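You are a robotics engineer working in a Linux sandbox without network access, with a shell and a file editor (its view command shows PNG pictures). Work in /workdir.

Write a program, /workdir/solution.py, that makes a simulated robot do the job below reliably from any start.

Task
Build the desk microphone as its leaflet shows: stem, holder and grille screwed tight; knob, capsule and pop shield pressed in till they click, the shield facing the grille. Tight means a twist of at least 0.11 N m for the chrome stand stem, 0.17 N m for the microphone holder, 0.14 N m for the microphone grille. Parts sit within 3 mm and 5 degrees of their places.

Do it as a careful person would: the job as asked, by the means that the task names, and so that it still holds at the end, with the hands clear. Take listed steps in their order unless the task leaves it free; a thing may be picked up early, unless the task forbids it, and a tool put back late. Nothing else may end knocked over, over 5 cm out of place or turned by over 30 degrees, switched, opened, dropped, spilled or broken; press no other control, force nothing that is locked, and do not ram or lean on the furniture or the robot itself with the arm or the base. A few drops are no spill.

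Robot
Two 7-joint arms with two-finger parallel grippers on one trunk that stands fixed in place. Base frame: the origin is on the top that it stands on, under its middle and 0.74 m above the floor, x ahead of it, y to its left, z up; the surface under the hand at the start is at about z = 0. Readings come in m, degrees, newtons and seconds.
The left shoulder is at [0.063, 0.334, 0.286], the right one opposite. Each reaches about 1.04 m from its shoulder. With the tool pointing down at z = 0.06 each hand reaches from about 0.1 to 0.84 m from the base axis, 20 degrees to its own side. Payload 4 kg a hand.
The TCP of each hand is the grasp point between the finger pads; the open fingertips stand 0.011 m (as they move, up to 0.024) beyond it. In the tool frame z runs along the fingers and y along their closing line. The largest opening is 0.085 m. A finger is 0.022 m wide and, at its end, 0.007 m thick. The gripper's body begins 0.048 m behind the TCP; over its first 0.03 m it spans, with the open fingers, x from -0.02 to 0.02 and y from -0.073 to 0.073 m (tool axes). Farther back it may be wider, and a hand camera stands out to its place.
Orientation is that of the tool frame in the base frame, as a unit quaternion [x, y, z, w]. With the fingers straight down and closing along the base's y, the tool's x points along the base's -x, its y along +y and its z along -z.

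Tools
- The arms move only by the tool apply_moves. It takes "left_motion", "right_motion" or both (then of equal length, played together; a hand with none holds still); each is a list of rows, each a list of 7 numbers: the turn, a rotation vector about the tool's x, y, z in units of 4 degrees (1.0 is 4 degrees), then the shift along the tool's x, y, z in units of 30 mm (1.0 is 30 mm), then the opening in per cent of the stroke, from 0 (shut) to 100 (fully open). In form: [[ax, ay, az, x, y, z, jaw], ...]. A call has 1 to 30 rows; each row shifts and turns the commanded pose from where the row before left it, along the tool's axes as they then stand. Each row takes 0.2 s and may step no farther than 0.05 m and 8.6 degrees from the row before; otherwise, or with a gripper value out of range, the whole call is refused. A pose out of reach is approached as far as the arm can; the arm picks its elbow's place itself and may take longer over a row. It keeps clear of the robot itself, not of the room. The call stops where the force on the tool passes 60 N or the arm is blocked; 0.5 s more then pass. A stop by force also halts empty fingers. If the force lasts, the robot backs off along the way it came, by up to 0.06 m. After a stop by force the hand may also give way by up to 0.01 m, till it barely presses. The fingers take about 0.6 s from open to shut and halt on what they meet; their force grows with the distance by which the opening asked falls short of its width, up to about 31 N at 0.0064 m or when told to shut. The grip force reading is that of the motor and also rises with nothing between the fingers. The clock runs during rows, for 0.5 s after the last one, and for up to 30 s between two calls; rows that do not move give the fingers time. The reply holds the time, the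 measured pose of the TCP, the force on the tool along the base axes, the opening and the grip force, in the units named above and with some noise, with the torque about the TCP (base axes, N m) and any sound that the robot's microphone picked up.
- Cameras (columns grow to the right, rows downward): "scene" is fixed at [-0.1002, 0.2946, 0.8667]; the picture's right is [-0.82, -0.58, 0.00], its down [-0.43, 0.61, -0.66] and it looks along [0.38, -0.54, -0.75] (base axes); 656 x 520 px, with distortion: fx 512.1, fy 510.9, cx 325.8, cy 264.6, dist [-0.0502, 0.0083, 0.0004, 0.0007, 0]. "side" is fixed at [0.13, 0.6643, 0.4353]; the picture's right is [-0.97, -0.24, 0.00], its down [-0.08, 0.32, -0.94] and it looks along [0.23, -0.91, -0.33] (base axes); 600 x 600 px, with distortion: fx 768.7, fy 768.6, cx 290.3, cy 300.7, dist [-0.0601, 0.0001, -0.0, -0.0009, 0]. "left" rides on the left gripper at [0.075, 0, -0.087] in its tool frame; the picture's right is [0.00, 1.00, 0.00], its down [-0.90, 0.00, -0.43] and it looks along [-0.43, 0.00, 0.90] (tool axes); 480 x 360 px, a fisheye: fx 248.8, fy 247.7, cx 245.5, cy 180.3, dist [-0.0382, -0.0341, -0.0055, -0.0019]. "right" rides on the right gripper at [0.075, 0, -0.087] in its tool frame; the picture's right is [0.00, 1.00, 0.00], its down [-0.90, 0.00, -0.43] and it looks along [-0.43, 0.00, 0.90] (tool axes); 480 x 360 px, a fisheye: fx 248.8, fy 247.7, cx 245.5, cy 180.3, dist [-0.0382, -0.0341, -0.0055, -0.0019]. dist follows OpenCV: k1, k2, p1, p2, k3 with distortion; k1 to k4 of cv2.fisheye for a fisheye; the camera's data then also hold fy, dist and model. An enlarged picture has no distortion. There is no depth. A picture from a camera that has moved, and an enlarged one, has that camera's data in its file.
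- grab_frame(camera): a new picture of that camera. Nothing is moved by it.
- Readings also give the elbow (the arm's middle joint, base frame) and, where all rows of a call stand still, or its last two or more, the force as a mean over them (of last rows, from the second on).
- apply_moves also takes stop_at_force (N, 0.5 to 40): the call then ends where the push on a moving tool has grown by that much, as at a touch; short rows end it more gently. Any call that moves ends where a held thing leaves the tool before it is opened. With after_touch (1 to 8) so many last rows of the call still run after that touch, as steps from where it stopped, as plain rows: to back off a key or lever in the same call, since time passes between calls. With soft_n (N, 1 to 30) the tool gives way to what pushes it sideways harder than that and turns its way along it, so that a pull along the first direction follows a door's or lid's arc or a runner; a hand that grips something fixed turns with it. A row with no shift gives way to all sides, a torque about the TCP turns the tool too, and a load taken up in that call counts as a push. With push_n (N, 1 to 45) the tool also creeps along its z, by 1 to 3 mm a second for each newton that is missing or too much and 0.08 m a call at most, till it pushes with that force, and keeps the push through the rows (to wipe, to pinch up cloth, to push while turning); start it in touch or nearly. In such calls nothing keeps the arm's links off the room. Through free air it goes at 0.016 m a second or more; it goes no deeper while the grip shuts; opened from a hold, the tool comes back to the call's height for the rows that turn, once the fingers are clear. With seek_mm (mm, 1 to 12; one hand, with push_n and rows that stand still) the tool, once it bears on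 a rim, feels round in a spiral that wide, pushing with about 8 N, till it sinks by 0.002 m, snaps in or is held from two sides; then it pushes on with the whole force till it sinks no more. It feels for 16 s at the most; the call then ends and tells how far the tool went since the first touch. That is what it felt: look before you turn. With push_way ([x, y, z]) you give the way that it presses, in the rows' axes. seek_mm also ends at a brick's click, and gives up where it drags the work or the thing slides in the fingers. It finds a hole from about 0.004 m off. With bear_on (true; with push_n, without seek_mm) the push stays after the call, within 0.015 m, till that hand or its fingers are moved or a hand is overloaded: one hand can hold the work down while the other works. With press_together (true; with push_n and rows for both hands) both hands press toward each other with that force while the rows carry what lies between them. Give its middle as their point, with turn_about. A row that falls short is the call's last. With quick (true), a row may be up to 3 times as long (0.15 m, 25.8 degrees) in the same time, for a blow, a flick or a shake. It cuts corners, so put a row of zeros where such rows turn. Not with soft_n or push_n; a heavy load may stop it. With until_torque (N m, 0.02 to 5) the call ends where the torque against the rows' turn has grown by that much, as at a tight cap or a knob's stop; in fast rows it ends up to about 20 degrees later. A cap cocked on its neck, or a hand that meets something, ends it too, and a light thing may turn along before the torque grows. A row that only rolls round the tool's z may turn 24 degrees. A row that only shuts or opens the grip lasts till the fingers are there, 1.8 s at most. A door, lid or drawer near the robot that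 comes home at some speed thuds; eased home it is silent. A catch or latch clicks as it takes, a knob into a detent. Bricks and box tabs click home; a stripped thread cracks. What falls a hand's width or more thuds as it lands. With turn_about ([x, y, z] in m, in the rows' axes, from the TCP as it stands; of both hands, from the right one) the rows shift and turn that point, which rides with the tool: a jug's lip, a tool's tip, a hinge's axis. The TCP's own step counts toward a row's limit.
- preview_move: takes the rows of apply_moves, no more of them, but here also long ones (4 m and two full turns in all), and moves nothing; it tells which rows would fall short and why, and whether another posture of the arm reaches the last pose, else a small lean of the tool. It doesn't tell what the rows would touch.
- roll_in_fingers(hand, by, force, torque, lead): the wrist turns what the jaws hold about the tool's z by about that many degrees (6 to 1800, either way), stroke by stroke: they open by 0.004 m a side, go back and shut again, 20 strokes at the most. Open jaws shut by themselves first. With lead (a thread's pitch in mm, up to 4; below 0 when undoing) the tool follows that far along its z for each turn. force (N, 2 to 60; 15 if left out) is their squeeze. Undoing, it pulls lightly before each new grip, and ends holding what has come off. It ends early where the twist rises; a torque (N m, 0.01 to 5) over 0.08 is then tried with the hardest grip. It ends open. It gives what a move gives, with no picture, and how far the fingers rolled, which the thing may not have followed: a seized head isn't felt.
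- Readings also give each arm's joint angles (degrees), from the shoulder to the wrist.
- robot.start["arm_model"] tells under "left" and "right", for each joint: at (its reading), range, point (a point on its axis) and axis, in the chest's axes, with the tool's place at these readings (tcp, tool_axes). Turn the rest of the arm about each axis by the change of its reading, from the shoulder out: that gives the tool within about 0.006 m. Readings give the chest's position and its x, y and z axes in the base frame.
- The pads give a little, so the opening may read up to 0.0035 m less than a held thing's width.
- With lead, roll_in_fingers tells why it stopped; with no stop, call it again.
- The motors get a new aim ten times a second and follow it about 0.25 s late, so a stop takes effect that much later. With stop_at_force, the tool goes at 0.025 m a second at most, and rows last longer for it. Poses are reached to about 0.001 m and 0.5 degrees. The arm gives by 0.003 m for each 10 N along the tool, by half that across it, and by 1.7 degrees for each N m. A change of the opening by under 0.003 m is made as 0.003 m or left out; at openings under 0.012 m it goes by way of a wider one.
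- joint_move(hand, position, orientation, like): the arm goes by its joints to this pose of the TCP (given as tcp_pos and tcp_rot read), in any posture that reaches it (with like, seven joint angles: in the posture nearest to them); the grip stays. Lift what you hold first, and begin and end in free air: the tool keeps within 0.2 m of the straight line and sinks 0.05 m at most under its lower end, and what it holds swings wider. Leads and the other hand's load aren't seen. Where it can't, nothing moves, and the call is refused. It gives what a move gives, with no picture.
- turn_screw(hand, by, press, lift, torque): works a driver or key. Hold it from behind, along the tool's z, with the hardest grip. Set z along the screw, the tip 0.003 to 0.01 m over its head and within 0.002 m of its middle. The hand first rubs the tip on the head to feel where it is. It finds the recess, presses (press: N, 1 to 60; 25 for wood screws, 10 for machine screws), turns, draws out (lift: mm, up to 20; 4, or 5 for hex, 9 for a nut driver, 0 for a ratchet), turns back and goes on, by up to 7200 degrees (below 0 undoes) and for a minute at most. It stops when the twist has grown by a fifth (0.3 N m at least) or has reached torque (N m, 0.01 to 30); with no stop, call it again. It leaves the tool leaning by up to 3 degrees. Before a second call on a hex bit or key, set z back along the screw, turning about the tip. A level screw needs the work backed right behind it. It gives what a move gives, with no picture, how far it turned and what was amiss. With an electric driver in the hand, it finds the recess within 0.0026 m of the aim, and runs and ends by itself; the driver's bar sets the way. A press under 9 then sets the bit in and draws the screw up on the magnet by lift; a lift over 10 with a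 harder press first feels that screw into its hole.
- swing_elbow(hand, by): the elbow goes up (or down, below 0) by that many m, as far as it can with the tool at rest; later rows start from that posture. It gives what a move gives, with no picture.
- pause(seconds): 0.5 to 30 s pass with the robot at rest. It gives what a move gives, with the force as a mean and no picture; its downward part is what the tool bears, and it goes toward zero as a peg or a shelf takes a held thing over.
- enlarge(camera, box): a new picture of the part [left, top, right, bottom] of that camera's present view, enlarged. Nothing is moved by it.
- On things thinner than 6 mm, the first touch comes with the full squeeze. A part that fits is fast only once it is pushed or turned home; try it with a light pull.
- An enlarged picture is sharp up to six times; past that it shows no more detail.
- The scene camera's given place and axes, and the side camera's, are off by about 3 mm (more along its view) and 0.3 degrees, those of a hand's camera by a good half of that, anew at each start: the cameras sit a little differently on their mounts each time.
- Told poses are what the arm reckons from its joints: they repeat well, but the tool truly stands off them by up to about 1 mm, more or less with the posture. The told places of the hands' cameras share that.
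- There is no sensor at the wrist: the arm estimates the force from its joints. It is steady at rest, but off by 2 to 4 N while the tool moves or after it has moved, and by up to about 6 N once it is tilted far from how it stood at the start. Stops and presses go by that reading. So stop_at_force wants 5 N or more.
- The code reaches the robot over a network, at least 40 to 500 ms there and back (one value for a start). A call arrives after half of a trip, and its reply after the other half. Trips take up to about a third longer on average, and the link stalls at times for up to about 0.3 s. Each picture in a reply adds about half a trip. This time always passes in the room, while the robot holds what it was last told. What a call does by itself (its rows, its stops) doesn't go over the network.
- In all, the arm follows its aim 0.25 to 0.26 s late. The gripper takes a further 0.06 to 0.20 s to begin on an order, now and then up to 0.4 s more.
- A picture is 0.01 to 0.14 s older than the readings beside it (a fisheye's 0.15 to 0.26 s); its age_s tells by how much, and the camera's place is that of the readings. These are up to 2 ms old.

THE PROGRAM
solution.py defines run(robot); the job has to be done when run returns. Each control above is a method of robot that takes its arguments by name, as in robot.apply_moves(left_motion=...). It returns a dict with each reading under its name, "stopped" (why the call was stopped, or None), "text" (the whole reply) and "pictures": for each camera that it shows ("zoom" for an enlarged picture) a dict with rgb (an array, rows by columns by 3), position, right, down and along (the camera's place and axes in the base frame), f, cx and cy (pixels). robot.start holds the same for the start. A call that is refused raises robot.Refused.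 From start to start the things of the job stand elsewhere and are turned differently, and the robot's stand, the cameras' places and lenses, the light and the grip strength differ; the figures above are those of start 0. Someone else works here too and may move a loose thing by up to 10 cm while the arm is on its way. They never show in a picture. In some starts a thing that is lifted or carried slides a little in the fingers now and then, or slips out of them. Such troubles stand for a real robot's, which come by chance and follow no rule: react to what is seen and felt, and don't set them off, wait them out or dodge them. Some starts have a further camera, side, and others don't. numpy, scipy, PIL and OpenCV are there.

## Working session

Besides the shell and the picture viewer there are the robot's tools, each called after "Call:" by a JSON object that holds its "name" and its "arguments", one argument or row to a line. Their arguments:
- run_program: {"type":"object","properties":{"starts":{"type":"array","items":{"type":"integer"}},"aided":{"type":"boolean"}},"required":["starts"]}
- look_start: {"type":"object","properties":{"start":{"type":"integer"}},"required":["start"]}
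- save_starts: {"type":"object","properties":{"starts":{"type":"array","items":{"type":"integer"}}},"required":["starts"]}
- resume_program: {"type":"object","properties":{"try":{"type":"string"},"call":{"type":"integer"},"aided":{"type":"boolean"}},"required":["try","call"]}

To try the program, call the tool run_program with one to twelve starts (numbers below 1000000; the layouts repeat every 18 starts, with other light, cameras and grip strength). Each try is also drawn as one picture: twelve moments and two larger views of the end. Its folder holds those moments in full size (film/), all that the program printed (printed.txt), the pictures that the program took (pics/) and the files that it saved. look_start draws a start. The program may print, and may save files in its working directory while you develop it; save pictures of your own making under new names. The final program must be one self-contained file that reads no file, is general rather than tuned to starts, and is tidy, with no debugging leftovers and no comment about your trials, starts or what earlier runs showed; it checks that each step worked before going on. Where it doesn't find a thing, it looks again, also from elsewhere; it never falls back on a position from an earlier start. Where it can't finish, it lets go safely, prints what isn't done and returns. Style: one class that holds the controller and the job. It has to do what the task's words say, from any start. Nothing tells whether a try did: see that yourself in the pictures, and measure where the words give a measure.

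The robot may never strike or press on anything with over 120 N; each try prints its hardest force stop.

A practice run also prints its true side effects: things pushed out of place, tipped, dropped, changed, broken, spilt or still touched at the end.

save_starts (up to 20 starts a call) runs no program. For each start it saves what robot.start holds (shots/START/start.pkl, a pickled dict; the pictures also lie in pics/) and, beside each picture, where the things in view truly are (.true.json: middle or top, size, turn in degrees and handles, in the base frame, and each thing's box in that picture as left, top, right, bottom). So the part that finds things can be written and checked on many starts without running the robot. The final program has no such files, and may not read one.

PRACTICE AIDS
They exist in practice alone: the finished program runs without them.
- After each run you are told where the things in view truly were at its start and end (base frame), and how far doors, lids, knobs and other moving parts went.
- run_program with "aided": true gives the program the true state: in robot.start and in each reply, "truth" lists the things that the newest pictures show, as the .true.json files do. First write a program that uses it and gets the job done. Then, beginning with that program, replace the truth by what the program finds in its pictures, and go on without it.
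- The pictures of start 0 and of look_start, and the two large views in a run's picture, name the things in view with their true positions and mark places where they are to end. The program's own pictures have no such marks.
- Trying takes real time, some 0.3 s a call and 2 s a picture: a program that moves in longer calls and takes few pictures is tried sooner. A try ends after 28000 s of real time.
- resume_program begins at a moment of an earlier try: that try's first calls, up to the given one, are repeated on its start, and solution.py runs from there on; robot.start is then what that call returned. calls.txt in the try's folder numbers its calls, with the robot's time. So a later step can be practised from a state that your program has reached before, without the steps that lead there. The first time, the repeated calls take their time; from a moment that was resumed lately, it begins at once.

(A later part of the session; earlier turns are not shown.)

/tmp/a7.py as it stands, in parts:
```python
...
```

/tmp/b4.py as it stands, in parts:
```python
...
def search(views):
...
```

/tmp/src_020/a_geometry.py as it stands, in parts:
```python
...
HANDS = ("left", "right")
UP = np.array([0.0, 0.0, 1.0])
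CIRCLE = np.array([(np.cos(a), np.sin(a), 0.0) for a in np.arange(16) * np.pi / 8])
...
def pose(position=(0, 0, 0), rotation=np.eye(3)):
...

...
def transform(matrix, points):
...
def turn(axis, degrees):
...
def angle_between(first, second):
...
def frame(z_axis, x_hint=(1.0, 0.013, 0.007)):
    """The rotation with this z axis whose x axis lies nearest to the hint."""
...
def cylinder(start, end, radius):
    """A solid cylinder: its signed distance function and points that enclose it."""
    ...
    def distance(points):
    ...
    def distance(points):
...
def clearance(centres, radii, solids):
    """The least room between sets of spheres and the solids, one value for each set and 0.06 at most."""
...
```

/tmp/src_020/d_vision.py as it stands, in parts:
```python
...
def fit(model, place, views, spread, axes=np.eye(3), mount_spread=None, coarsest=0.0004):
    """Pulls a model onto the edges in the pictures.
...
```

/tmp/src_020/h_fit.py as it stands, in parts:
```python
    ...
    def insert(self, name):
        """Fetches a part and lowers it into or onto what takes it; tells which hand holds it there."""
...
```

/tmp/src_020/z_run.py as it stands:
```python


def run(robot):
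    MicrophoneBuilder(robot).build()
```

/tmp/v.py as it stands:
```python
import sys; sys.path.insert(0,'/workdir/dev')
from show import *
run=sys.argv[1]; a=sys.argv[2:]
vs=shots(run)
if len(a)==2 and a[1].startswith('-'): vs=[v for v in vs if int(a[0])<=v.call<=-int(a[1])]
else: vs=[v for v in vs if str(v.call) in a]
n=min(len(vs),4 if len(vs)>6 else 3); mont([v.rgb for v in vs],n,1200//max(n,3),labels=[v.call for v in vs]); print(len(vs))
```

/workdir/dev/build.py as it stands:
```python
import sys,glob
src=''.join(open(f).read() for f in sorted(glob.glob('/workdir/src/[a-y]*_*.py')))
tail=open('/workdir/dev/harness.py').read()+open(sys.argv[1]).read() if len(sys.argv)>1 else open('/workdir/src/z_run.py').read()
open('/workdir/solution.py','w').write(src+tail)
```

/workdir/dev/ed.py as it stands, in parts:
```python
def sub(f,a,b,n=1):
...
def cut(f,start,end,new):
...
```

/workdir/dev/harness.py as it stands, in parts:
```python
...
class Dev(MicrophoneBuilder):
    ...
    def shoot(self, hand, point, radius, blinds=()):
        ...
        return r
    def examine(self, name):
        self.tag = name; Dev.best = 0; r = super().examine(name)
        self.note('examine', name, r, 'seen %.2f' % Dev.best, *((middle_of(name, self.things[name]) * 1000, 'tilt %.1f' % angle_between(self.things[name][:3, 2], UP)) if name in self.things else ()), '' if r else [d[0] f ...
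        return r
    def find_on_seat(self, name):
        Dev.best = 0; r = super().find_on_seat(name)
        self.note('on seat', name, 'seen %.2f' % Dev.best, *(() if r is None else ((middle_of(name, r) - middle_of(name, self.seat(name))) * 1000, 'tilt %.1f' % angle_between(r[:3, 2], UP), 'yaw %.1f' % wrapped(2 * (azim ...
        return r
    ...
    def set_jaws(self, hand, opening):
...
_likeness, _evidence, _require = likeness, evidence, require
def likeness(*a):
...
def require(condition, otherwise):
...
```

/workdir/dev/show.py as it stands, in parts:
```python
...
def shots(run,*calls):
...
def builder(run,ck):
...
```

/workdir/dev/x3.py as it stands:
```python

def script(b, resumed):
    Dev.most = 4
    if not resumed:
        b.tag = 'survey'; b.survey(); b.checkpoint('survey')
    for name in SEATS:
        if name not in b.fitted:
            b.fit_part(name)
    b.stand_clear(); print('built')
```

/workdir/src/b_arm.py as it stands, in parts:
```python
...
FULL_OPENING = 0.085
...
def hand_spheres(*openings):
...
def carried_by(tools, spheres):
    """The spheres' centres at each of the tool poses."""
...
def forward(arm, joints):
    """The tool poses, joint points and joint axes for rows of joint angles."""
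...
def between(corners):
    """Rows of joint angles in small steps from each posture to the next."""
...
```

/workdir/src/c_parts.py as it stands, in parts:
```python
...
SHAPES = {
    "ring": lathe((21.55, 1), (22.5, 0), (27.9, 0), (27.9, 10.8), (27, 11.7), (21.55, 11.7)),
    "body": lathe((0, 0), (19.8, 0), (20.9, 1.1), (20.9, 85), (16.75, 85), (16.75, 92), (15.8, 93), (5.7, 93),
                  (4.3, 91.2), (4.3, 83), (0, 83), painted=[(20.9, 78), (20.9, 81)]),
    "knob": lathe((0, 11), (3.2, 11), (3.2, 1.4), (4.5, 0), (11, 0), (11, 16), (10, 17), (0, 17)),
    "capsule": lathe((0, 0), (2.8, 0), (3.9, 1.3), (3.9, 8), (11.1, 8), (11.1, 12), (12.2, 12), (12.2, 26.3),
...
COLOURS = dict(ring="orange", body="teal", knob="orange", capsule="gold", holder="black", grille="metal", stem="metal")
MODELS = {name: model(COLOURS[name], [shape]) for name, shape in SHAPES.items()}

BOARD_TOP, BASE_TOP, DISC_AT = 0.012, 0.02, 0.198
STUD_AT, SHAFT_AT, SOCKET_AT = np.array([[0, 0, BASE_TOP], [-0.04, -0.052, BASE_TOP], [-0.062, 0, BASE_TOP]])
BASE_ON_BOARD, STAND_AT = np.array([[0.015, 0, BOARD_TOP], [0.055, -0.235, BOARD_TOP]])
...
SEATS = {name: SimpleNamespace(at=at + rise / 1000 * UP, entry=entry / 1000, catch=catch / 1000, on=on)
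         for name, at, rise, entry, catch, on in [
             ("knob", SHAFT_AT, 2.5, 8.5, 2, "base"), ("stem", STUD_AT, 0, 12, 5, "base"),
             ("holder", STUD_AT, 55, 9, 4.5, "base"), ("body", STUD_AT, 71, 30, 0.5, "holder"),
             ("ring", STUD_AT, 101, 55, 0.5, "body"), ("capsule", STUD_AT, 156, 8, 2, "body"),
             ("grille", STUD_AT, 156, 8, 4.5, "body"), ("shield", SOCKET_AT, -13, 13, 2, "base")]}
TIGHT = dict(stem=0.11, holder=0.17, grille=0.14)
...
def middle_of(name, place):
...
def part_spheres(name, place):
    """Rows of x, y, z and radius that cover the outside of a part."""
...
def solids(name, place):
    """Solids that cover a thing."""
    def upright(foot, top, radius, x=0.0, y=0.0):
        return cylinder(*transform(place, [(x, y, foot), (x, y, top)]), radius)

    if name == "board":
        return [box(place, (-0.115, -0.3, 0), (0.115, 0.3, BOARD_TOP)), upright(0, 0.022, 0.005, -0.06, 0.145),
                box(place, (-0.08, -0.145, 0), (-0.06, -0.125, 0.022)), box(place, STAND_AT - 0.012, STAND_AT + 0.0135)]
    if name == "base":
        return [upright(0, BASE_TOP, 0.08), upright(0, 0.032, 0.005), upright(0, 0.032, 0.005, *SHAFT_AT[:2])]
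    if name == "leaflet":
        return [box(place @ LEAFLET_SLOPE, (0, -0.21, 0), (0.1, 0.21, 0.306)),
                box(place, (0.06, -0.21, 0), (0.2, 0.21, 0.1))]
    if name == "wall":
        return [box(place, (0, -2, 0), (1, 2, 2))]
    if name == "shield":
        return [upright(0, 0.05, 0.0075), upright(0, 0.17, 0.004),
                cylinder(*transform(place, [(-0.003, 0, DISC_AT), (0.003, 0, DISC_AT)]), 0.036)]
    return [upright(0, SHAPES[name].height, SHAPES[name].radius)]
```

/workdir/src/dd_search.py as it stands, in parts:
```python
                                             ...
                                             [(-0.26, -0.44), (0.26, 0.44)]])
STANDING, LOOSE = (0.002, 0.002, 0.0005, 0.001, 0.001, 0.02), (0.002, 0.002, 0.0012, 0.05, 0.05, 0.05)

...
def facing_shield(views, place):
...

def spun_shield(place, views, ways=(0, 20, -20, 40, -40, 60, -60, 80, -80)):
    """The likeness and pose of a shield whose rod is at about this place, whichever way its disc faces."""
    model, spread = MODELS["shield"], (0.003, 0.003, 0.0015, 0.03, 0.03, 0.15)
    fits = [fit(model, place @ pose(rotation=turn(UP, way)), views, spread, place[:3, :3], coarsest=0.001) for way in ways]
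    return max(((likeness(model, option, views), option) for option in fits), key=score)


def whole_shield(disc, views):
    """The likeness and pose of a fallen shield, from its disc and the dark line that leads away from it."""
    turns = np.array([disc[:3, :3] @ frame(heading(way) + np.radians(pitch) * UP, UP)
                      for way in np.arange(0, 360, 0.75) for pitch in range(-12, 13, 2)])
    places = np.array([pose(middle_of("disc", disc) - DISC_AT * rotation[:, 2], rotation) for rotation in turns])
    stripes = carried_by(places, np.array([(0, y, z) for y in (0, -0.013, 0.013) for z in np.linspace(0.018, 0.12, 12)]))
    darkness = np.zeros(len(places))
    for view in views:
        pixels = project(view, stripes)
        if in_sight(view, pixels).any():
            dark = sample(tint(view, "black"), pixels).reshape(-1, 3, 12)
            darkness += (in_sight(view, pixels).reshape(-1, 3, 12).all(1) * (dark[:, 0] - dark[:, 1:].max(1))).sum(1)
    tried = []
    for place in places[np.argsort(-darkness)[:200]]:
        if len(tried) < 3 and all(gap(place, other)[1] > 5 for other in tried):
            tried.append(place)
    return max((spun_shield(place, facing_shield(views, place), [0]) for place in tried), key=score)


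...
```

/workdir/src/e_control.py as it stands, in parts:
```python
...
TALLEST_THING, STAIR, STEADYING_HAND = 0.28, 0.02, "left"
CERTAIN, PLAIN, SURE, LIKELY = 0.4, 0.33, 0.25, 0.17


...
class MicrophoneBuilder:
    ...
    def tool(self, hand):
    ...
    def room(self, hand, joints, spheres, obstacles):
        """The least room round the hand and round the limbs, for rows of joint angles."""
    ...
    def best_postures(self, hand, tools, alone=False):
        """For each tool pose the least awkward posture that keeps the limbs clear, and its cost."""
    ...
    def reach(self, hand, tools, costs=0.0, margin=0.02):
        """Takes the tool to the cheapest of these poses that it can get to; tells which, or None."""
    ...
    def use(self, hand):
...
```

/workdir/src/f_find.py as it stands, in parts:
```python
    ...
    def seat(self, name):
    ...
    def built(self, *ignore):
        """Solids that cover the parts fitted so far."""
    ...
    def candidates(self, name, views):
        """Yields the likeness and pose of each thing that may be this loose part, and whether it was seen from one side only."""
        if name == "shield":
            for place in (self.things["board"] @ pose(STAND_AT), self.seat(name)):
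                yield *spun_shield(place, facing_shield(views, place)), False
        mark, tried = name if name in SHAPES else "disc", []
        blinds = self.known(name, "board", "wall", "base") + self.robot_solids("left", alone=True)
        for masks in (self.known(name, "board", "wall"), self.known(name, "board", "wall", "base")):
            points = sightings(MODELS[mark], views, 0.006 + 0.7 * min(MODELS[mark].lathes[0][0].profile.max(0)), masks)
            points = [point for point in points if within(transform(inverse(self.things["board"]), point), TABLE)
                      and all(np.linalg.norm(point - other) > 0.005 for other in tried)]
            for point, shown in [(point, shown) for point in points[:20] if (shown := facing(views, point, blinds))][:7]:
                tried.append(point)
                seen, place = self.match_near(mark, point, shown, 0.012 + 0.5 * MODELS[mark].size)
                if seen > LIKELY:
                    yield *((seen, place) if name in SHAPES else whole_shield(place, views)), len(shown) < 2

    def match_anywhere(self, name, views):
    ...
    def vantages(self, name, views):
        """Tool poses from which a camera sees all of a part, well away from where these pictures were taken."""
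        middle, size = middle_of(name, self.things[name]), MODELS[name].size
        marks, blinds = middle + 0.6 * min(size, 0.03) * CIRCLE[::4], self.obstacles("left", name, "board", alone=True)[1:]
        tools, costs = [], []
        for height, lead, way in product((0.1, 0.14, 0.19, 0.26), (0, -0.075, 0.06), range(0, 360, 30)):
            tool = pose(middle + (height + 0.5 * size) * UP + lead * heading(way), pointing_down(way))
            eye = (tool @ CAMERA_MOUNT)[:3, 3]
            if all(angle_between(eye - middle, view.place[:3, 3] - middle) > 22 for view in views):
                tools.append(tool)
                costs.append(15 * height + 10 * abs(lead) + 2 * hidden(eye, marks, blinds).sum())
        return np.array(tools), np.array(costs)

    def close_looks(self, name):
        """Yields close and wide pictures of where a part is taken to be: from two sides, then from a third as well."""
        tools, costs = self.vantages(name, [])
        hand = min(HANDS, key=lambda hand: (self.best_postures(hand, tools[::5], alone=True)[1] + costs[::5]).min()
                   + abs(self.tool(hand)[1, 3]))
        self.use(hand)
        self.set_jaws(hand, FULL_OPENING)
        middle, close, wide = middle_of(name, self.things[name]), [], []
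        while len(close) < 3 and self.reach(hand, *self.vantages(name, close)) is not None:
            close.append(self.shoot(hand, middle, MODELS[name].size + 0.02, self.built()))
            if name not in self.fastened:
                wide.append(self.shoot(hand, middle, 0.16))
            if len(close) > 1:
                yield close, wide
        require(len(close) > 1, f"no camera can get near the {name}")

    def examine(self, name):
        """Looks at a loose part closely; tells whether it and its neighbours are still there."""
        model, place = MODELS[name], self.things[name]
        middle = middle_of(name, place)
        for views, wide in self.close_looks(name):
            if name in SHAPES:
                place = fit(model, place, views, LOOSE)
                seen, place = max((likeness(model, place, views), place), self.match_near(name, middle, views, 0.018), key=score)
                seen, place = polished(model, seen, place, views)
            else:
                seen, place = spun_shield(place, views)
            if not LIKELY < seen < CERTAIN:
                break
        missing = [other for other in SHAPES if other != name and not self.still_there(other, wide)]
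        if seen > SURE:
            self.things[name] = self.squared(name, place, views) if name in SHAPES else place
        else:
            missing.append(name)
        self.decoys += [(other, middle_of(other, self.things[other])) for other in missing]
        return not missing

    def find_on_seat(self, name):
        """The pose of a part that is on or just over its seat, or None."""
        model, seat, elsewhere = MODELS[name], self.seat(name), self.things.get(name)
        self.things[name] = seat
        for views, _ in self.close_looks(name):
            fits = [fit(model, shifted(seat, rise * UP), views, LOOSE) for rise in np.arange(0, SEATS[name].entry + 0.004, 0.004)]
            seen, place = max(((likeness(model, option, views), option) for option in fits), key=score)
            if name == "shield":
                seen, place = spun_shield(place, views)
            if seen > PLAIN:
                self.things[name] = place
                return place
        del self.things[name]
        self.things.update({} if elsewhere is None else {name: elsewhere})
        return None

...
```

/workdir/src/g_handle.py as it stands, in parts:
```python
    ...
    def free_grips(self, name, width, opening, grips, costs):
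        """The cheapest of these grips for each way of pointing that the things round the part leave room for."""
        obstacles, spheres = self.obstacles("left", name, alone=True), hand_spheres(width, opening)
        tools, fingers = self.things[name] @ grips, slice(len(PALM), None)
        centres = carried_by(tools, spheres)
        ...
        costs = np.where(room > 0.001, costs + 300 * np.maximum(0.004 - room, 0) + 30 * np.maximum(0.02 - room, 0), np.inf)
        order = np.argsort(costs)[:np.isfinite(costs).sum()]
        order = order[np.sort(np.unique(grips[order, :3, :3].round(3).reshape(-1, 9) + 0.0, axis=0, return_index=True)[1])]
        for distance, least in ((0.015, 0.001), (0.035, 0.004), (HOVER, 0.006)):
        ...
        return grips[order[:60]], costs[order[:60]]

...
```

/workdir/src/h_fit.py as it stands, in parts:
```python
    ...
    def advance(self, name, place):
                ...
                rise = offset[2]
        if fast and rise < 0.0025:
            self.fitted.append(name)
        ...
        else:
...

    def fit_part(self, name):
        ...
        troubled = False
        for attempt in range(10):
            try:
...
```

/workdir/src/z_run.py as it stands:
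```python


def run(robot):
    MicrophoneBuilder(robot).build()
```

```bash
cd /workdir; cat > /tmp/b5.py <<'E'
import sys,time,re; sys.path.insert(0,'/workdir/dev')
from show import *
def trace(run,hand):
    t=open(glob.glob(f'/workdir/runs/{run}*/full.txt')[0]).read(); out=[]
    for blk in re.split(r'\n(?=\d+ [a-z_]+ \{)',t):
        j=re.search(hand+r'_joint angles: (.*)',blk); w=re.search(hand+r'_gripper_width: (.*)',blk)
        if j: out.append((int(blk.split()[0]),blk.split()[1],np.array(eval(j[1])),float(w[1])))
    return out
if __name__=='__main__':
  b=builder('024_start12','capsule'); foot=b.things['board']@pose(STAND_AT)
  for disc,lo,hi in (((.330,-.1758,.2098),0,585),((.315,-.174,.209),585,1007)):
    P=pose(foot[:3,3],frame(np.array(disc)-foot[:3,3],foot[:3,0])); S=solids('shield',P)
    for hand in HANDS:
        tr=trace('024_start12',hand)
        for a,c in zip(tr,tr[1:]):
            if lo<=c[0]<=hi and np.abs(a[2]-c[2]).max()>0.5:
                sp=hand_spheres(c[3]); J=between([a[2],c[2]]); h,l=b.room(hand,J,sp,S)
                if min(h.min(),l.min())<0.012:
                    k=h.argmin(); cen=carried_by(forward(b.arms[hand],J[k:k+1])[0],sp)[0]; i=(np.min([s.distance(cen) for s in S],0)-sp[:,3]).argmin()
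                    print(hand,c[0],c[1],'%.1f %.1f'%(h.min()*1000,l.min()*1000),k,len(J),sp[i]*1000)
E
python3 /tmp/b5.py; grep "take \|ck " runs/024_start12/log.txt | awk '{printf "%s %s %s %s %s;", $1,$3,$4,$5,$6}'
```

```text
right 474 apply_moves 8.6 60.0 13 14 [ -7.     59.404 -70.909   9.   ]
right 478 apply_moves 8.8 60.0 0 5 [ -7.     59.404 -70.909   9.   ]
right 483 apply_moves 7.8 60.0 4 5 [ -7.     57.868 -67.453   9.   ]
right 486 apply_moves 8.2 60.0 0 9 [ -7.     57.868 -67.453   9.   ]
right 799 apply_moves 2.6 60.0 5 10 [  7.    -61.432 -75.472   9.   ]
right 817 apply_moves 4.3 60.0 5 10 [  7.    -59.944 -72.124   9.   ]
[54 ck survey  ;[71 take knob left None;[92 ck knobover  ;[110 ck knob  ;[124 take stem left 90;[171 take stem left 0;[222 take stem left None;[245 ck stemover  ;[259 ck stem  ;[273 take holder right None;[294 ck holderover  ;[307 ck holder  ;[320 take body right None;[347 ck bodyover  ;[359 ck body  ;[380 take ring right 0;[416 take ring right None;[446 ck ringover  ;[460 ck ring  ;[474 take capsule right 0;[509 take capsule right None;[528 ck capsuleover  ;[549 ck capsule  ;[565 take grille right 0;[580 ck trouble580  ;[641 take grille right 0;[656 ck trouble656  ;[721 take grille right 0;[730 ck trouble730  ;[799 take grille right 90;[851 take grille right 0;[895 take grille right None;[897 ck trouble897  ;[953 take grille right None;[974 ck grilleover  ;[977 ck hold  ;[1003 ck grille  ;[1148 take shield right None;[1180 ck shieldover  ;[1199 ck shield  ;[1199 ck trouble1199  ;
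```

```bash
cd /workdir; python3 - <<'E'
import sys; sys.path.insert(0,'/workdir/dev')
from ed import *
f='src/dd_search.py'
cut(f,'def spun_shield(','def whole_shield(','''def best_shield(starts, views):
    """The best likeness and pose that fitting the shield from these poses gives."""
    model, spread = MODELS["shield"], (0.003, 0.003, 0.0015, 0.03, 0.03, 0.15)
    fits = [fit(model, start, views, spread, start[:3, :3], coarsest=0.001) for start in starts]
    return max(((likeness(model, option, views), option) for option in fits), key=score)


def spun_shield(place, views):
    """The likeness and pose of a shield whose foot is at about this place, whichever way it leans and faces."""
    spins = [pose(rotation=turn(UP, way)) for way in (0, 20, -20, 40, -40, 60, -60, 80, -80)]
    leans = [pose(place[:3, 3], turn(way, lean) @ frame(UP, place[:3, 0])) for lean in (3, 6) for way in CIRCLE[::2]
             if angle_between(place[:3, 2], UP) < 15]
    likely = best_shield([place, *leans], views)[1]
    best = best_shield([likely @ spin for spin in spins], views)
    if best[0] < CERTAIN:
        best = max(best, best_shield([start @ spin for start in (place, *leans[:8:2]) for spin in spins[1:]], views), key=score)
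    return best


''')
sub(f,'''    return max((spun_shield(place, facing_shield(views, place), [0]) for place in tried), key=score)''','''    return max((best_shield([place], facing_shield(views, place)) for place in tried), key=score)''')
sub(f,'''STANDING, LOOSE =''','''CERTAIN, SURE, LIKELY = 0.4, 0.25, 0.17
CONVINCING = {name: 0.35 if name in ("grille", "shield") else SURE for name in SEATS}
STANDING, LOOSE =''')
sub('src/e_control.py','CERTAIN, PLAIN, SURE, LIKELY = 0.4, 0.33, 0.25, 0.17\n','')
f='src/c_parts.py'
sub(f,'''MODELS = {name: model(COLOURS[name], [shape]) for name, shape in SHAPES.items()}
''','''MODELS = {name: model(COLOURS[name], [shape]) for name, shape in SHAPES.items()}
MODELS["body"].inside = MODELS["body"].inside[MODELS["body"].inside[:, 2] < 0.06]
''')
sub(f,'''("shield", SOCKET_AT, -13, 13, 2, "base")''','''("shield", SOCKET_AT, -13, 13, 8, "base")''')
sub(f,'''        return [upright(0, 0.05, 0.0075), upright(0, 0.17, 0.004),
                cylinder(*transform(place, [(-0.003, 0, DISC_AT), (0.003, 0, DISC_AT)]), 0.036)]''','''        return [upright(0, 0.17, 0.0075), cylinder(*transform(place, [(-0.007, 0, DISC_AT), (0.007, 0, DISC_AT)]), 0.04)]''')
f='src/f_find.py'
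sub(f,'''            if seen > LIKELY:
                astray =''','''            if seen > LIKELY and clearance(part_spheres(name, place)[None, :, :3], 0.0, self.built())[0] > -0.004 * (name not in SHAPES) - (name in SHAPES):
                astray =''')
sub(f,''' and clearance(part_spheres(name, place)[None, :, :3], 0.0, self.built())[0] > -0.004 * (name not in SHAPES) - (name in SHAPES):''',':')
sub(f,'''                if seen > LIKELY:
                    yield *((seen, place) if name in SHAPES else whole_shield(place, views)), len(shown) < 2
''','''                if seen > LIKELY and name == "shield":
                    seen, place = whole_shield(place, views)
                    seen *= clearance(part_spheres(name, place)[None, :, :3], 0.0, self.built())[0] > -0.004
                yield seen, place, len(shown) < 2
''')
cut(f,'    def close_looks(','    def examine(','''    def close_looks(self, name):
        """Yields close and wide pictures of where a part is taken to be: from two sides, then from a third as well."""
        tools, costs = self.vantages(name, [])
        efforts = {hand: (self.best_postures(hand, tools[::5], alone=True)[1] + costs[::5]).min() + abs(self.tool(hand)[1, 3])
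                   for hand in HANDS}
        middle, close, wide = middle_of(name, self.things[name]), [], []
        for hand in sorted(HANDS, key=efforts.get):
            if len(close) < 2:
                self.use(hand)
                self.set_jaws(hand, FULL_OPENING)
                while len(close) < 3 and self.reach(hand, *self.vantages(name, close)) is not None:
                    close.append(self.shoot(hand, middle, MODELS[name].size + 0.02, self.built()))
                    if name not in self.fastened:
                        wide.append(self.shoot(hand, middle, 0.16))
                    if len(close) > 1:
                        yield close, wide
        require(close, f"no camera can get near the {name}")
        if len(close) == 1:
            yield close, wide

''')
sub(f,"for height, lead, way in product((0.1, 0.14, 0.19, 0.26), (0, -0.075, 0.06), range(0, 360, 30)):","for height, lead, way in product((0.1, 0.14, 0.19, 0.26, 0.34), (0, -0.075, 0.06), range(0, 360, 30)):")
sub(f,"        if seen > SURE:\n            self.things[name] = self.squared","        if seen > CONVINCING[name]:\n            self.things[name] = self.squared")
sub(f,"            if seen > PLAIN:","            if seen > CONVINCING[name]:")
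f='src/g_handle.py'
sub(f,'''        order = np.argsort(costs)[:np.isfinite(costs).sum()]
        order = order[np.sort(''','''        if name != "shield" and "shield" in self.things:
            costs += 100 * np.maximum(0.025 - clearance(centres, spheres[:, 3], solids("shield", self.things["shield"])), 0)
        order = np.argsort(costs)[:np.isfinite(costs).sum()]
        order = order[np.sort(''')
f='src/h_fit.py'
sub(f,"        if fast and rise < 0.0025:","        if fast and rise < 0.0025 + 0.001 * (self.fastened.count(name) > 1):")
sub(f,"for attempt in range(10):","for attempt in range(14):")
f='dev/harness.py'
sub(f,'''        self.tag = name; Dev.best = 0; r = super().examine(name)
''','''        self.tag = name; Dev.best = 0; r = super().examine(name)
        if name in self.things: Dev.best = _likeness(MODELS[name], self.things[name], Dev.close)
''')
sub(f,'''    def find_on_seat(self, name):''','''    def close_looks(self, name):
        for c, w in super().close_looks(name):
            Dev.close = c; yield c, w
    def find_on_seat(self, name):''')
sub('dev/x3.py','Dev.most = 4','Dev.most = 6')
E
cat > /tmp/b6.py <<'E'
import sys,time; sys.path.insert(0,'/workdir/dev')
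from show import *
b=builder('024_start12','grille'); vs=shots('024_start12')
for lo,hi in ((1017,1041),(1055,1087)):
    w=[v for v in vs if lo<=v.call<=hi]; t=time.time(); b.things.pop('shield',None); b.decoys=[]
    print([(round(s,2),(middle_of('shield',p)*1000).round()) for s,p,o in b.candidates('shield',w) if s>0.1],time.time()-t)
b=builder('024_start12','grille'); t=time.time(); print(spun_shield(b.things['shield'],[v for v in vs if v.call in(1007,1011)]),time.time()-t)
b=builder('024_start17','body'); vs=shots('024_start17',425,428,431)
for v in vs: v.blinds=b.built('body')
m=MODELS['body']
for w in (vs[:2],vs[1:],vs): print(likeness(m,fit(m,b.seat('body'),w,LOOSE),w))
E
python3 /tmp/b6.py; python3 /tmp/a7.py | tail -4
```

```text
[(0.67, array([ 318., -177.,  127.])), (0.25, array([226.,  40., 137.])), (np.float32(0.15), array([ 338., -126.,   18.])), (np.float32(0.17), array([ 328., -152.,   43.])), (np.float32(0.14), array([233., 249.,  20.])), (np.float64(0.16), array([ 410., -154.,  -11.])), (np.float64(0.27), array([300., 339.,  10.])), (np.float32(0.18), array([ 329., -154.,   43.])), (np.float64(0.17), array([ 417., -192.,   70.])), (np.float64(0.19), array([278., 177.,  39.])), (np.float64(0.18), array([319., -64.,   6.])), (np.float64(0.15), array([305.,  59.,  34.]))] 31.32747173309326
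[(0.7, array([ 318., -177.,  128.])), (np.float32(0.11), array([233.,  40., 135.])), (np.float32(0.15), array([246., 374.,  -6.])), (0.15, array([ 241., -199.,  114.])), (np.float32(0.15), array([ 322., -151.,   42.])), (np.float32(0.13), array([326., 391., -10.])), (0.15, array([220., 327., 124.])), (np.float32(0.11), array([  24., -386.,  122.])), (np.float32(0.15), array([ 323., -151.,   40.])), (np.float64(0.16), array([277.,  79., 118.])), (np.float64(0.15), array([408.,  59.,  10.])), (np.float64(0.24), array([269.,  79., 126.])), (np.float64(0.17), array([288.,  74., 119.])), (np.float64(0.22), array([218., 137.,  16.])), (np.float64(0.17), array([403.,  56.,   9.]))] 34.49268651008606
(0.625451261171655, array([[ 0.97 , -0.23 , -0.076,  0.327],
       [ 0.235,  0.969,  0.074, -0.186],
       [ 0.057, -0.089,  0.994,  0.012],
       [ 0.   ,  0.   ,  0.   ,  1.   ]])) 1.500077247619629
0.38549677
0.36710835
0.4102124
left [0.6 0.5 0.6 0.4 0.6]
[np.float64(inf), np.float64(6.0), np.float64(4.9), np.float64(5.0), np.float64(4.8)]
right [1.  0.2 0.9 0.2 1. ]
[np.float64(inf), np.float64(5.4), np.float64(4.5), np.float64(4.8), np.float64(4.3)]
```

```bash
cd /workdir; python3 dev/build.py dev/x3.py; python3 -c "import ast;ast.parse(open('/workdir/solution.py').read())"; df -h /workdir | tail -1; du -sh runs; free -m
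```

```text
/dev/vda        252G  9.0G   73G  11% /
7.5G	runs
               total        used        free      shared  buff/cache   available
Mem:            3984         392        3069          13         773        3592
Swap:              0           0           0
```

Call:
{"name": "run_program", "arguments": {
  "starts": [108,109,110,111,112,113,114,115]
}}

```text
start 108: the program ran to its end; ended at 1817 s after 941 calls; force stops 0; side effects: none; picture: runs/025_start108/film.png
truly, at the start (base frame, m): teal microphone body middle [0.182, -0.075, 0.047], turned 81.0 degrees; orange channel ring middle [0.1, -0.044, 0.006], turned 101.0 degrees; chrome stand stem middle [0.452, -0.193, 0.01], turned -101.0 degrees; microphone holder middle [0.211, 0.092, 0.035], turned -107.0 degrees; gold capsule middle [0.267, -0.474, 0.014], turned 172.0 degrees; microphone grille middle [0.169, -0.381, 0.02], turned 134.0 degrees; orange gain knob middle [0.453, -0.338, 0.009], turned 48.0 degrees; pop shield middle [0.377, -0.382, 0.129], turned -90.0 degrees; microphone leaflet middle [0.602, -0.155, 0.133], turned -91.0 degrees; microphone base middle [0.335, -0.15, 0.028], turned -90.0 degrees; microphone board middle [0.32, -0.15, 0.013], turned -90.0 degrees
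truly, at the end (base frame, m): teal microphone body middle [0.335, -0.149, 0.15], turned 100.0 degrees; orange channel ring middle [0.335, -0.15, 0.139], turned 92.0 degrees; chrome stand stem middle [0.335, -0.15, 0.064], turned 129.0 degrees; microphone holder middle [0.335, -0.15, 0.11], turned -65.0 degrees; gold capsule middle [0.335, -0.149, 0.202], turned -108.0 degrees; microphone grille middle [0.335, -0.149, 0.214], turned -180.0 degrees; orange gain knob middle [0.295, -0.202, 0.043], turned 48.0 degrees; pop shield middle [0.273, -0.15, 0.135], turned -89.0 degrees
truly, parts that move: door lever turns from 0 (shut) to 40 (open) degrees: -0 at the start, -0 to -0 on the way, -0 at the end
Trouble with the stem: a part slipped out of the fingers.
Trouble with the body: a part slipped out of the fingers.
built

start 109: the program ran to its end; ended at 1505 s after 762 calls; force stops 0; side effects: none; picture: runs/025_start109/film.png
truly, at the start (base frame, m): teal microphone body middle [0.264, 0.325, 0.047], turned -160.0 degrees; orange channel ring middle [0.444, 0.261, 0.015], turned 160.0 degrees; chrome stand stem middle [0.155, 0.146, 0.01], turned 172.0 degrees; microphone holder middle [0.305, 0.244, 0.035], turned 28.0 degrees; gold capsule middle [0.347, -0.315, 0.014], turned 82.0 degrees; microphone grille middle [0.47, -0.129, 0.026], turned 7.0 degrees; orange gain knob middle [0.162, -0.154, 0.009], turned 99.0 degrees; pop shield middle [0.377, -0.232, 0.129], turned -90.0 degrees; microphone base middle [0.335, 0.0, 0.028], turned -90.0 degrees; microphone leaflet middle [0.59, -0.011, 0.133], turned -91.0 degrees; microphone board middle [0.32, 0.0, 0.013], turned -90.0 degrees
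truly, at the end (base frame, m): teal microphone body middle [0.335, 0.0, 0.15], turned -6.0 degrees; orange channel ring middle [0.335, 0.0, 0.139], turned 160.0 degrees; chrome stand stem middle [0.335, 0.0, 0.064], turned -107.0 degrees; microphone holder middle [0.335, 0.0, 0.11], turned 56.0 degrees; gold capsule middle [0.335, 0.0, 0.202], turned -94.0 degrees; microphone grille middle [0.335, 0.0, 0.214], turned -137.0 degrees; orange gain knob middle [0.295, -0.052, 0.043], turned 174.0 degrees; pop shield middle [0.273, 0.0, 0.135], turned -91.0 degrees
Trouble with the stem: a part slipped out of the fingers.
built

start 110: the program ran to its end; ended at 1953 s after 832 calls; force stops 0; side effects: none; picture: runs/025_start110/film.png
truly, at the start (base frame, m): teal microphone body middle [0.142, 0.199, 0.021], turned -87.0 degrees; orange channel ring middle [0.194, 0.054, 0.015], turned 161.0 degrees; chrome stand stem middle [0.424, -0.179, 0.022], turned -43.0 degrees; microphone holder middle [0.308, 0.106, 0.035], turned 174.0 degrees; gold capsule middle [0.452, -0.27, 0.014], turned 104.0 degrees; microphone grille middle [0.176, -0.263, 0.021], turned -94.0 degrees; orange gain knob middle [0.339, -0.38, 0.009], turned 147.0 degrees; pop shield middle [0.377, -0.282, 0.129], turned -90.0 degrees; microphone leaflet middle [0.59, -0.041, 0.133], turned -92.0 degrees; microphone base middle [0.335, -0.05, 0.028], turned -90.0 degrees; microphone board middle [0.32, -0.05, 0.013], turned -90.0 degrees
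truly, at the end (base frame, m): teal microphone body middle [0.335, -0.05, 0.15], turned -78.0 degrees; orange channel ring middle [0.335, -0.05, 0.139], turned 133.0 degrees; chrome stand stem middle [0.335, -0.05, 0.064], turned -93.0 degrees; microphone holder middle [0.335, -0.05, 0.11], turned -173.0 degrees; gold capsule middle [0.335, -0.05, 0.202], turned 146.0 degrees; microphone grille middle [0.335, -0.05, 0.214], turned 56.0 degrees; orange gain knob middle [0.295, -0.102, 0.043], turned -169.0 degrees; pop shield middle [0.273, -0.05, 0.135], turned -91.0 degrees
truly, parts that move: door lever turns from 0 (shut) to 40 (open) degrees: -0 at the start, -0 to -0 on the way, -0 at the end
built

start 111: the program ran to its end; ended at 1715 s after 851 calls; force stops 0; side effects: none; picture: runs/025_start111/film.png
truly, at the start (base frame, m): teal microphone body middle [0.316, 0.116, 0.059], turned -7.0 degrees; orange channel ring middle [0.38, 0.125, 0.018], turned -90.0 degrees; chrome stand stem middle [0.394, 0.289, 0.022], turned -75.0 degrees; microphone holder middle [0.281, 0.207, 0.035], turned -46.0 degrees; gold capsule middle [0.185, -0.234, 0.014], turned -145.0 degrees; microphone grille middle [0.381, -0.137, 0.033], turned 63.0 degrees; orange gain knob middle [0.392, -0.298, 0.021], turned -59.0 degrees; pop shield middle [0.377, -0.232, 0.129], turned -90.0 degrees; microphone leaflet middle [0.574, 0.022, 0.133], turned -88.0 degrees; microphone base middle [0.335, 0.0, 0.028], turned -90.0 degrees; microphone board middle [0.32, 0.0, 0.013], turned -90.0 degrees; blue shorts middle [0.476, 0.478, 0.034], its own corners (two of the hem, then the upper outer ends) [[0.485, 0.527, 0.001], [0.366, 0.52, 0.001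], [0.354, 0.413, 0.004], [0.503, 0.387, 0.003]], the middle of its top edge [0.398, 0.458, 0.001], 18% lying open
truly, at the end (base frame, m): teal microphone body middle [0.335, 0.0, 0.15], turned 5.0 degrees; orange channel ring middle [0.335, 0.0, 0.139], turned -78.0 degrees; chrome stand stem middle [0.335, 0.0, 0.064], turned 11.0 degrees; microphone holder middle [0.335, 0.0, 0.11], turned -88.0 degrees; gold capsule middle [0.335, 0.0, 0.202], turned 122.0 degrees; microphone grille middle [0.335, 0.0, 0.214], turned 178.0 degrees; orange gain knob middle [0.295, -0.052, 0.043], turned -20.0 degrees; pop shield middle [0.273, 0.0, 0.135], turned -90.0 degrees
Trouble with the knob: a part slipped out of the fingers.
Trouble with the holder: the pads did not close on the holder.
built

start 112: the program ran to its end; ended at 1508 s after 715 calls; force stops 0; side effects: none; picture: runs/025_start112/film.png
truly, at the start (base frame, m): teal microphone body middle [0.13, 0.123, 0.047], turned 155.0 degrees; orange channel ring middle [0.373, 0.199, 0.018], turned -88.0 degrees; chrome stand stem middle [0.428, -0.035, 0.01], turned 147.0 degrees; microphone holder middle [0.266, 0.227, 0.035], turned 45.0 degrees; gold capsule middle [0.416, -0.16, 0.012], turned -87.0 degrees; microphone grille middle [0.193, -0.17, 0.033], turned 126.0 degrees; orange gain knob middle [0.11, -0.152, 0.009], turned 76.0 degrees; pop shield middle [0.327, -0.232, 0.129], turned -90.0 degrees; microphone leaflet middle [0.552, 0.029, 0.133], turned -93.0 degrees; microphone base middle [0.285, 0.0, 0.028], turned -90.0 degrees; microphone board middle [0.27, 0.0, 0.013], turned -90.0 degrees; blue shorts middle [0.426, 0.478, 0.034], its own corners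 (two of the hem, then the upper outer ends) [[0.435, 0.527, 0.001], [0.316, 0.52, 0.001], [0.304, 0.413, 0.004], [0.453, 0.387, 0.003]], the middle of its top edge [0.348, 0.458, 0.001], 18% lying open
truly, at the end (base frame, m): teal microphone body middle [0.286, 0.0, 0.15], turned -114.0 degrees; orange channel ring middle [0.286, 0.0, 0.139], turned -134.0 degrees; chrome stand stem middle [0.286, 0.0, 0.064], turned -84.0 degrees; microphone holder middle [0.286, 0.0, 0.11], turned 89.0 degrees; gold capsule middle [0.286, 0.0, 0.202], turned -167.0 degrees; microphone grille middle [0.286, 0.0, 0.214], turned -41.0 degrees; orange gain knob middle [0.246, -0.052, 0.043], turned 105.0 degrees; pop shield middle [0.224, 0.0, 0.135], turned -90.0 degrees
built

start 113: the program ran to its end; ended at 2091 s after 1069 calls; force stops 0; side effects: none; picture: runs/025_start113/film.png
truly, at the start (base frame, m): teal microphone body middle [0.087, 0.159, 0.021], turned 92.0 degrees; orange channel ring middle [0.315, 0.167, 0.018], turned 68.0 degrees; chrome stand stem middle [0.253, 0.279, 0.013], turned 21.0 degrees; microphone holder middle [0.124, -0.073, 0.023], turned -84.0 degrees; gold capsule middle [0.378, -0.306, 0.026], turned 96.0 degrees; microphone grille middle [0.175, -0.298, 0.033], turned -151.0 degrees; orange gain knob middle [0.282, -0.231, 0.021], turned 155.0 degrees; pop shield middle [0.327, -0.282, 0.129], turned -90.0 degrees; microphone leaflet middle [0.532, -0.044, 0.133], turned -94.0 degrees; microphone base middle [0.285, -0.05, 0.028], turned -90.0 degrees; microphone board middle [0.27, -0.05, 0.013], turned -90.0 degrees; blue shorts middle [0.426, 0.428, 0.034], its own corners (two of the hem,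 then the upper outer ends) [[0.435, 0.477, 0.001], [0.316, 0.47, 0.001], [0.304, 0.363, 0.004], [0.453, 0.337, 0.003]], the middle of its top edge [0.348, 0.408, 0.001], 18% lying open
truly, at the end (base frame, m): teal microphone body middle [0.286, -0.05, 0.15], turned 11.0 degrees; orange channel ring middle [0.286, -0.05, 0.139], turned -167.0 degrees; chrome stand stem middle [0.286, -0.05, 0.064], turned -30.0 degrees; microphone holder middle [0.286, -0.05, 0.11], turned 74.0 degrees; gold capsule middle [0.286, -0.05, 0.202], turned -153.0 degrees; microphone grille middle [0.286, -0.05, 0.214], turned 36.0 degrees; orange gain knob middle [0.246, -0.102, 0.043], turned 103.0 degrees; pop shield middle [0.224, -0.05, 0.135], turned -90.0 degrees
Trouble with the knob: the pads did not close on the knob.
Trouble with the stem: a part slipped out of the fingers.
Trouble with the stem: a part slipped out of the fingers.
built

start 114: the program ran to its end; ended at 1409 s after 714 calls; force stops 0; side effects: none; picture: runs/025_start114/film.png
truly, at the start (base frame, m): teal microphone body middle [0.127, 0.0, 0.021], turned -94.0 degrees; orange channel ring middle [0.129, -0.132, 0.006], turned -17.0 degrees; chrome stand stem middle [0.21, 0.145, 0.021], turned 31.0 degrees; microphone holder middle [0.25, 0.242, 0.035], turned -126.0 degrees; gold capsule middle [0.314, -0.211, 0.026], turned -19.0 degrees; microphone grille middle [0.309, -0.325, 0.033], turned 166.0 degrees; orange gain knob middle [0.258, -0.262, 0.021], turned 45.0 degrees; pop shield middle [0.377, -0.282, 0.129], turned -90.0 degrees; microphone leaflet middle [0.594, -0.062, 0.133], turned -89.0 degrees; microphone base middle [0.335, -0.05, 0.028],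 turned -90.0 degrees; microphone board middle [0.32, -0.05, 0.013], turned -90.0 degrees
truly, at the end (base frame, m): teal microphone body middle [0.336, -0.051, 0.15], turned -93.0 degrees; orange channel ring middle [0.335, -0.05, 0.139], turned 88.0 degrees; chrome stand stem middle [0.335, -0.05, 0.064], turned 53.0 degrees; microphone holder middle [0.335, -0.05, 0.11], turned 158.0 degrees; gold capsule middle [0.336, -0.051, 0.202], turned -110.0 degrees; microphone grille middle [0.336, -0.051, 0.214], turned -113.0 degrees; orange gain knob middle [0.295, -0.102, 0.043], turned 89.0 degrees; pop shield middle [0.273, -0.05, 0.135], turned -90.0 degrees
built

start 115: the program ran to its end; ended at 1413 s after 677 calls; force stops 0; side effects: none; picture: runs/025_start115/film.png
truly, at the start (base frame, m): teal microphone body middle [0.153, 0.168, 0.047], turned 130.0 degrees; orange channel ring middle [0.209, -0.042, 0.018], turned -101.0 degrees; chrome stand stem middle [0.217, 0.242, 0.021], turned -90.0 degrees; microphone holder middle [0.243, 0.353, 0.025], turned -4.0 degrees; gold capsule middle [0.168, -0.227, 0.014], turned -157.0 degrees; microphone grille middle [0.226, -0.2, 0.033], turned -169.0 degrees; orange gain knob middle [0.306, -0.296, 0.021], turned -39.0 degrees; pop shield middle [0.377, -0.232, 0.129], turned -90.0 degrees; microphone leaflet middle [0.592, -0.012, 0.133], turned -86.0 degrees; microphone base middle [0.335, 0.0, 0.028], turned -90.0 degrees; microphone board middle [0.32, 0.0, 0.013], turned -90.0 degrees; blue shorts middle [0.476, 0.478, 0.034], its own corners (two of the hem, then the upper outer ends) [[0.485, 0.527, 0.001], [0.366, 0.52, 0.001], [0.354, 0.413, 0.004], [0.503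, 0.387, 0.003]], the middle of its top edge [0.398, 0.458, 0.001], 18% lying open
truly, at the end (base frame, m): teal microphone body middle [0.335, -0.001, 0.15], turned 62.0 degrees; orange channel ring middle [0.335, 0.0, 0.139], turned -118.0 degrees; chrome stand stem middle [0.335, 0.0, 0.064], turned -157.0 degrees; microphone holder middle [0.335, 0.0, 0.11], turned -24.0 degrees; gold capsule middle [0.335, -0.001, 0.202], turned 150.0 degrees; microphone grille middle [0.335, -0.001, 0.214], turned -62.0 degrees; orange gain knob middle [0.295, -0.052, 0.043], turned 49.0 degrees; pop shield middle [0.273, 0.0, 0.135], turned -89.0 degrees
built
```

```bash
cd /workdir; python3 /tmp/sum.py 025; grep -h -B3 "FAILED" runs/025*/log.txt | grep -v "^--" | cut -c1-130; grep -h -A1 "examine [a-z]* False" runs/025*/log.txt | cut -c1-150; for n in knob stem holder body ring capsule grille shield; do echo $n $(grep -h "examine $n True" runs/025*/log.txt | awk '{print $7}' | sort -n | head -3) / $(grep -h "on seat $n seen [0-9.]* \[" runs/025*/log.txt | awk '{print $7}' | sort -n | head -2); done
```

```text
025_start108  kn:r st:r90,r0,r0,r ho:r bo:r,r0,r ri:r0,r ca:r gr:r0,r sh:r | ex 0.35 ld 0.45 seek 2 noenter 0 exF 1 ref 0 rolled [332, 332, 519] []
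025_start109  kn:l st:r0,r0,r ho:r bo:r ri:l ca:l gr:l90,r0,r sh:r | ex 0.43 ld 0.49 seek 1 noenter 0 exF 0 ref 0 rolled [353, 322, 579] []
025_start110  kn:r st:l0,l ho:l90,l bo:r0,r ri:r ca:r gr:l90,l0,r sh:r | ex 0.45 ld 0.27 seek 1 noenter 0 exF 2 ref 1 rolled [341, 341, 610] []
025_start111  kn:r0,r90,r0,r st:r0,r ho:r,l bo:l ri:l ca:l gr:r0,r sh:r | ex 0.30 ld 0.30 seek 1 noenter 0 exF 0 ref 0 rolled [322, 341, 425] []
025_start112  kn:l st:l0,r ho:r bo:r ri:r ca:r90,l0,l gr:l0,r sh:r | ex 0.36 ld 0.34 seek 2 noenter 0 exF 0 ref 0 rolled [322, 321, 482] []
025_start113  kn:r0,l0,l st:r0,r,r,r ho:l bo:l0,l ri:l ca:r0,r gr:l0,r sh:r | ex 0.46 ld 0.43 seek 4 noenter 0 exF 1 ref 0 rolled [332, 350, 493] []
025_start114  kn:l st:l0,l ho:r bo:r90,r0,r ri:l ca:l gr:r0,r sh:r | ex 0.49 ld 0.38 seek 2 noenter 0 exF 0 ref 0 rolled [340, 322, 586] []
025_start115  kn:l st:r0,r ho:l0,l bo:r ri:r ca:l gr:l0,l sh:l | ex 0.47 ld 0.49 seek 0 noenter 0 exF 0 ref 0 rolled [322, 340, 685] []
[147 255s] load stem seen 0.45 foot [ -2.69 -32.31  10.34] axis [-0.25 57.29] moved 1.71 mm 17.0 deg w 63.5
[168 280s] examine stem True seen 0.51 [389.62  27.82  22.09] tilt 90.5 
[170 290s] take stem right 0 slant 46 w 18/30
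   FAILED: a part slipped out of the fingers
[413 870s] ck holder
[426 897s] examine body True seen 0.35 [182.51 -74.83  46.62] tilt 0.0 
[428 906s] take body right None slant 0 w 42/54
   FAILED: a part slipped out of the fingers
[108 203s] ck knob
[117 213s] examine stem True seen 0.51 [155.31 146.54   9.42] tilt 91.2 
[124 238s] take stem right 0 slant 46 w 18/30
   FAILED: a part slipped out of the fingers
[76 178s] take knob right 0 slant 30 w 22/34
[87 190s] load knob seen 0.76 foot [12.78 -0.03 29.08] axis [-28.57   0.02] moved 0.11 mm 0.1 deg w 21.9
[92 196s] load knob seen 0.74 foot [12.74 -0.01 29.03] axis [-28.32   0.02] moved 0.07 mm 0.3 deg w 21.9
   FAILED: a part slipped out of the fingers
[391 779s] ck stem
[400 792s] examine holder True seen 0.85 [281.05 206.69  34.86] tilt 0.0 
[402 800s] take holder right None slant 0 w 51/63
   FAILED: the pads did not close on the holder
[54 122s] ck survey
[63 132s] examine knob True seen 0.76 [ 281.41 -231.53   20.95] tilt 0.0 
[70 163s] take knob right 0 slant 30 w 22/34
   FAILED: the pads did not close on the knob
[348 640s] examine stem True seen 0.51 [ 470.27 -391.11   32.02] tilt 0.0 
[350 646s] take stem right None slant 0 w 18/30
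[361 658s] load stem seen 0.53 foot [-0.    0.1  54.25] axis [ 0.13 -0.11] moved 0.41 mm 0.2 deg w 18.7
   FAILED: a part slipped out of the fingers
[409 725s] on seat stem seen 0.14
[420 749s] examine stem True seen 0.52 [ 470.51 -390.12   31.65] tilt 0.0 
[422 755s] take stem right None slant 0 w 18/30
   FAILED: a part slipped out of the fingers
[234 414s] examine stem False seen 0.09 [227.5   90.85  44.06] tilt 177.0 ['stem']
[234 414s] look_round stem
--
[63 166s] examine knob False seen 0.80 [ 339.53 -380.19    8.98] tilt 0.0 ['body']
[63 166s] look_round knob
--
[302 730s] examine holder False seen 0.12 [ 250.   -290.32   37.4 ] tilt 90.0 ['body', 'holder']
[302 730s] look_round holder
--
[244 467s] examine stem False seen 0.08 [242.83 -15.71  63.39] tilt 2.4 ['stem']
[244 467s] look_round stem
knob 0.56 0.67 0.71 / 0.73 0.74
stem 0.36 0.42 0.43 / 0.59 0.61
holder 0.45 0.71 0.77 / 0.71 0.73
body 0.30 0.35 0.46 / 0.44 0.46
ring 0.69 0.74 0.77 / 0.68 0.69
capsule 0.55 0.55 0.56 / 0.53 0.55
grille 0.50 0.51 0.52 / 0.59 0.60
shield 0.59 0.59 0.60 / 0.54 0.55
```

```bash
cd /workdir; sed -n '1,6p' runs/025_start110/log.txt | cut -c1-330;  grep "holder\|REF" runs/025_start110/log.txt | grep -v "found\|ck " | cut -c1-150; grep "load" runs/025_start11[01]/log.txt | awk '$6<0.36' | cut -c1-170; bash /tmp/tr.sh 025_start111 right 88 100 | cut -c1-150; python3 /tmp/v.py 025_start110 268 -302
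```

```text
[52 144s] ck survey
[63 166s] examine knob False seen 0.80 [ 339.53 -380.19    8.98] tilt 0.0 ['body']
[63 166s] look_round knob
[89 222s] found {'shield': [377, -282, 130], 'ring': [195, 54, 15], 'body': [142, 198, 21], 'knob': [340, -380, 9], 'capsule': [453, -270, 14], 'holder': [186, -263, 37], 'grille': [308, 107, 35], 'stem': [425, -180, 21]}
[100 264s] examine knob True seen 0.80 [ 339.39 -380.12    8.78] tilt 0.0 
[104 275s] take knob right None slant 0 w 22/34
[250 616s] examine holder True seen 0.45 [ 190.86 -258.08   34.91] tilt 112.5 
[252 640s] take holder left 90 slant 8 w 51/63
[269 663s] load holder seen 0.33 foot [-29.33  -0.04   4.14] axis [50.3   0.48] moved 7.37 mm 13.5 deg w 51.7
[273 675s] load holder seen 0.27 foot [-29.33  -0.04   4.14] axis [50.3   0.48] moved 0.00 mm 0.0 deg w 51.7
[302 730s] examine holder False seen 0.12 [ 250.   -290.32   37.4 ] tilt 90.0 ['body', 'holder']
[302 730s] look_round holder
[347 819s] examine holder True seen 0.77 [307.43 106.17  34.57] tilt 0.0 
[349 830s] take holder left None slant 0 w 51/63
[366 853s] load holder seen 0.76 foot [ 0.56  0.03 42.42] axis [-0.1  -0.08] moved 0.38 mm 0.1 deg w 50.8
[369 858s] load holder seen 0.74 foot [ 0.49  0.06 42.46] axis [-0.06 -0.09] moved 0.08 mm 0.0 deg w 50.8
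[370 858s] seat holder [-0.22 -0.17 -0.03] seen 0.74
[391 982s] on seat holder seen 0.75 [-0.21 -0.11  0.34] tilt 0.2 yaw -0.0
runs/025_start110/log.txt:[269 663s] load holder seen 0.33 foot [-29.33  -0.04   4.14] axis [50.3   0.48] moved 7.37 mm 13.5 deg w 51.7
runs/025_start110/log.txt:[273 675s] load holder seen 0.27 foot [-29.33  -0.04   4.14] axis [50.3   0.48] moved 0.00 mm 0.0 deg w 51.7
runs/025_start111/log.txt:[318 587s] load stem seen 0.30 foot [17.19 -0.24 40.71] axis [-39.79   0.07] moved 0.49 mm 0.8 deg w 18.9
88 apply [0.3934, -0.3009, 0.1543] [-3.9, 0.8, -0.5] 0.0219 43.9 
89 joint [0.4121, -0.4013, 0.1512] [-4.3, 0.7, 0.2] 0.0219 43.9 
90 apply [0.4122, -0.4009, 0.0715] [-3.5, 0.6, 1.0] 0.0219 43.6 
91 pause [0.4121, -0.4009, 0.0717] [-3.4, 0.7, 1.1] 0.0219 43.4 
92 enlar     
93 apply [0.4118, -0.4008, 0.0616] [-4.3, 1.6, 0.1] 0.0219 43.7 
95 pause [0.4121, -0.4011, 0.0394] [-3.8, 0.0, 1.0] 0.0 31.9 
96 enlar     
97 apply [0.4121, -0.401, 0.0393] [-3.7, 0.0, 1.0] 0.0 32.0 
98 apply [0.4115, -0.4013, 0.1097] [-4.0, 1.1, 0.7] 0.0 31.6 
99 joint [0.3395, -0.1701, 0.4402] [0.1, -0.5, -2.0] 0.0 31.9 
100 pause [0.3396, -0.1701, 0.4402] [0.1, -0.6, -2.2] 0.0 32.4 
8
```

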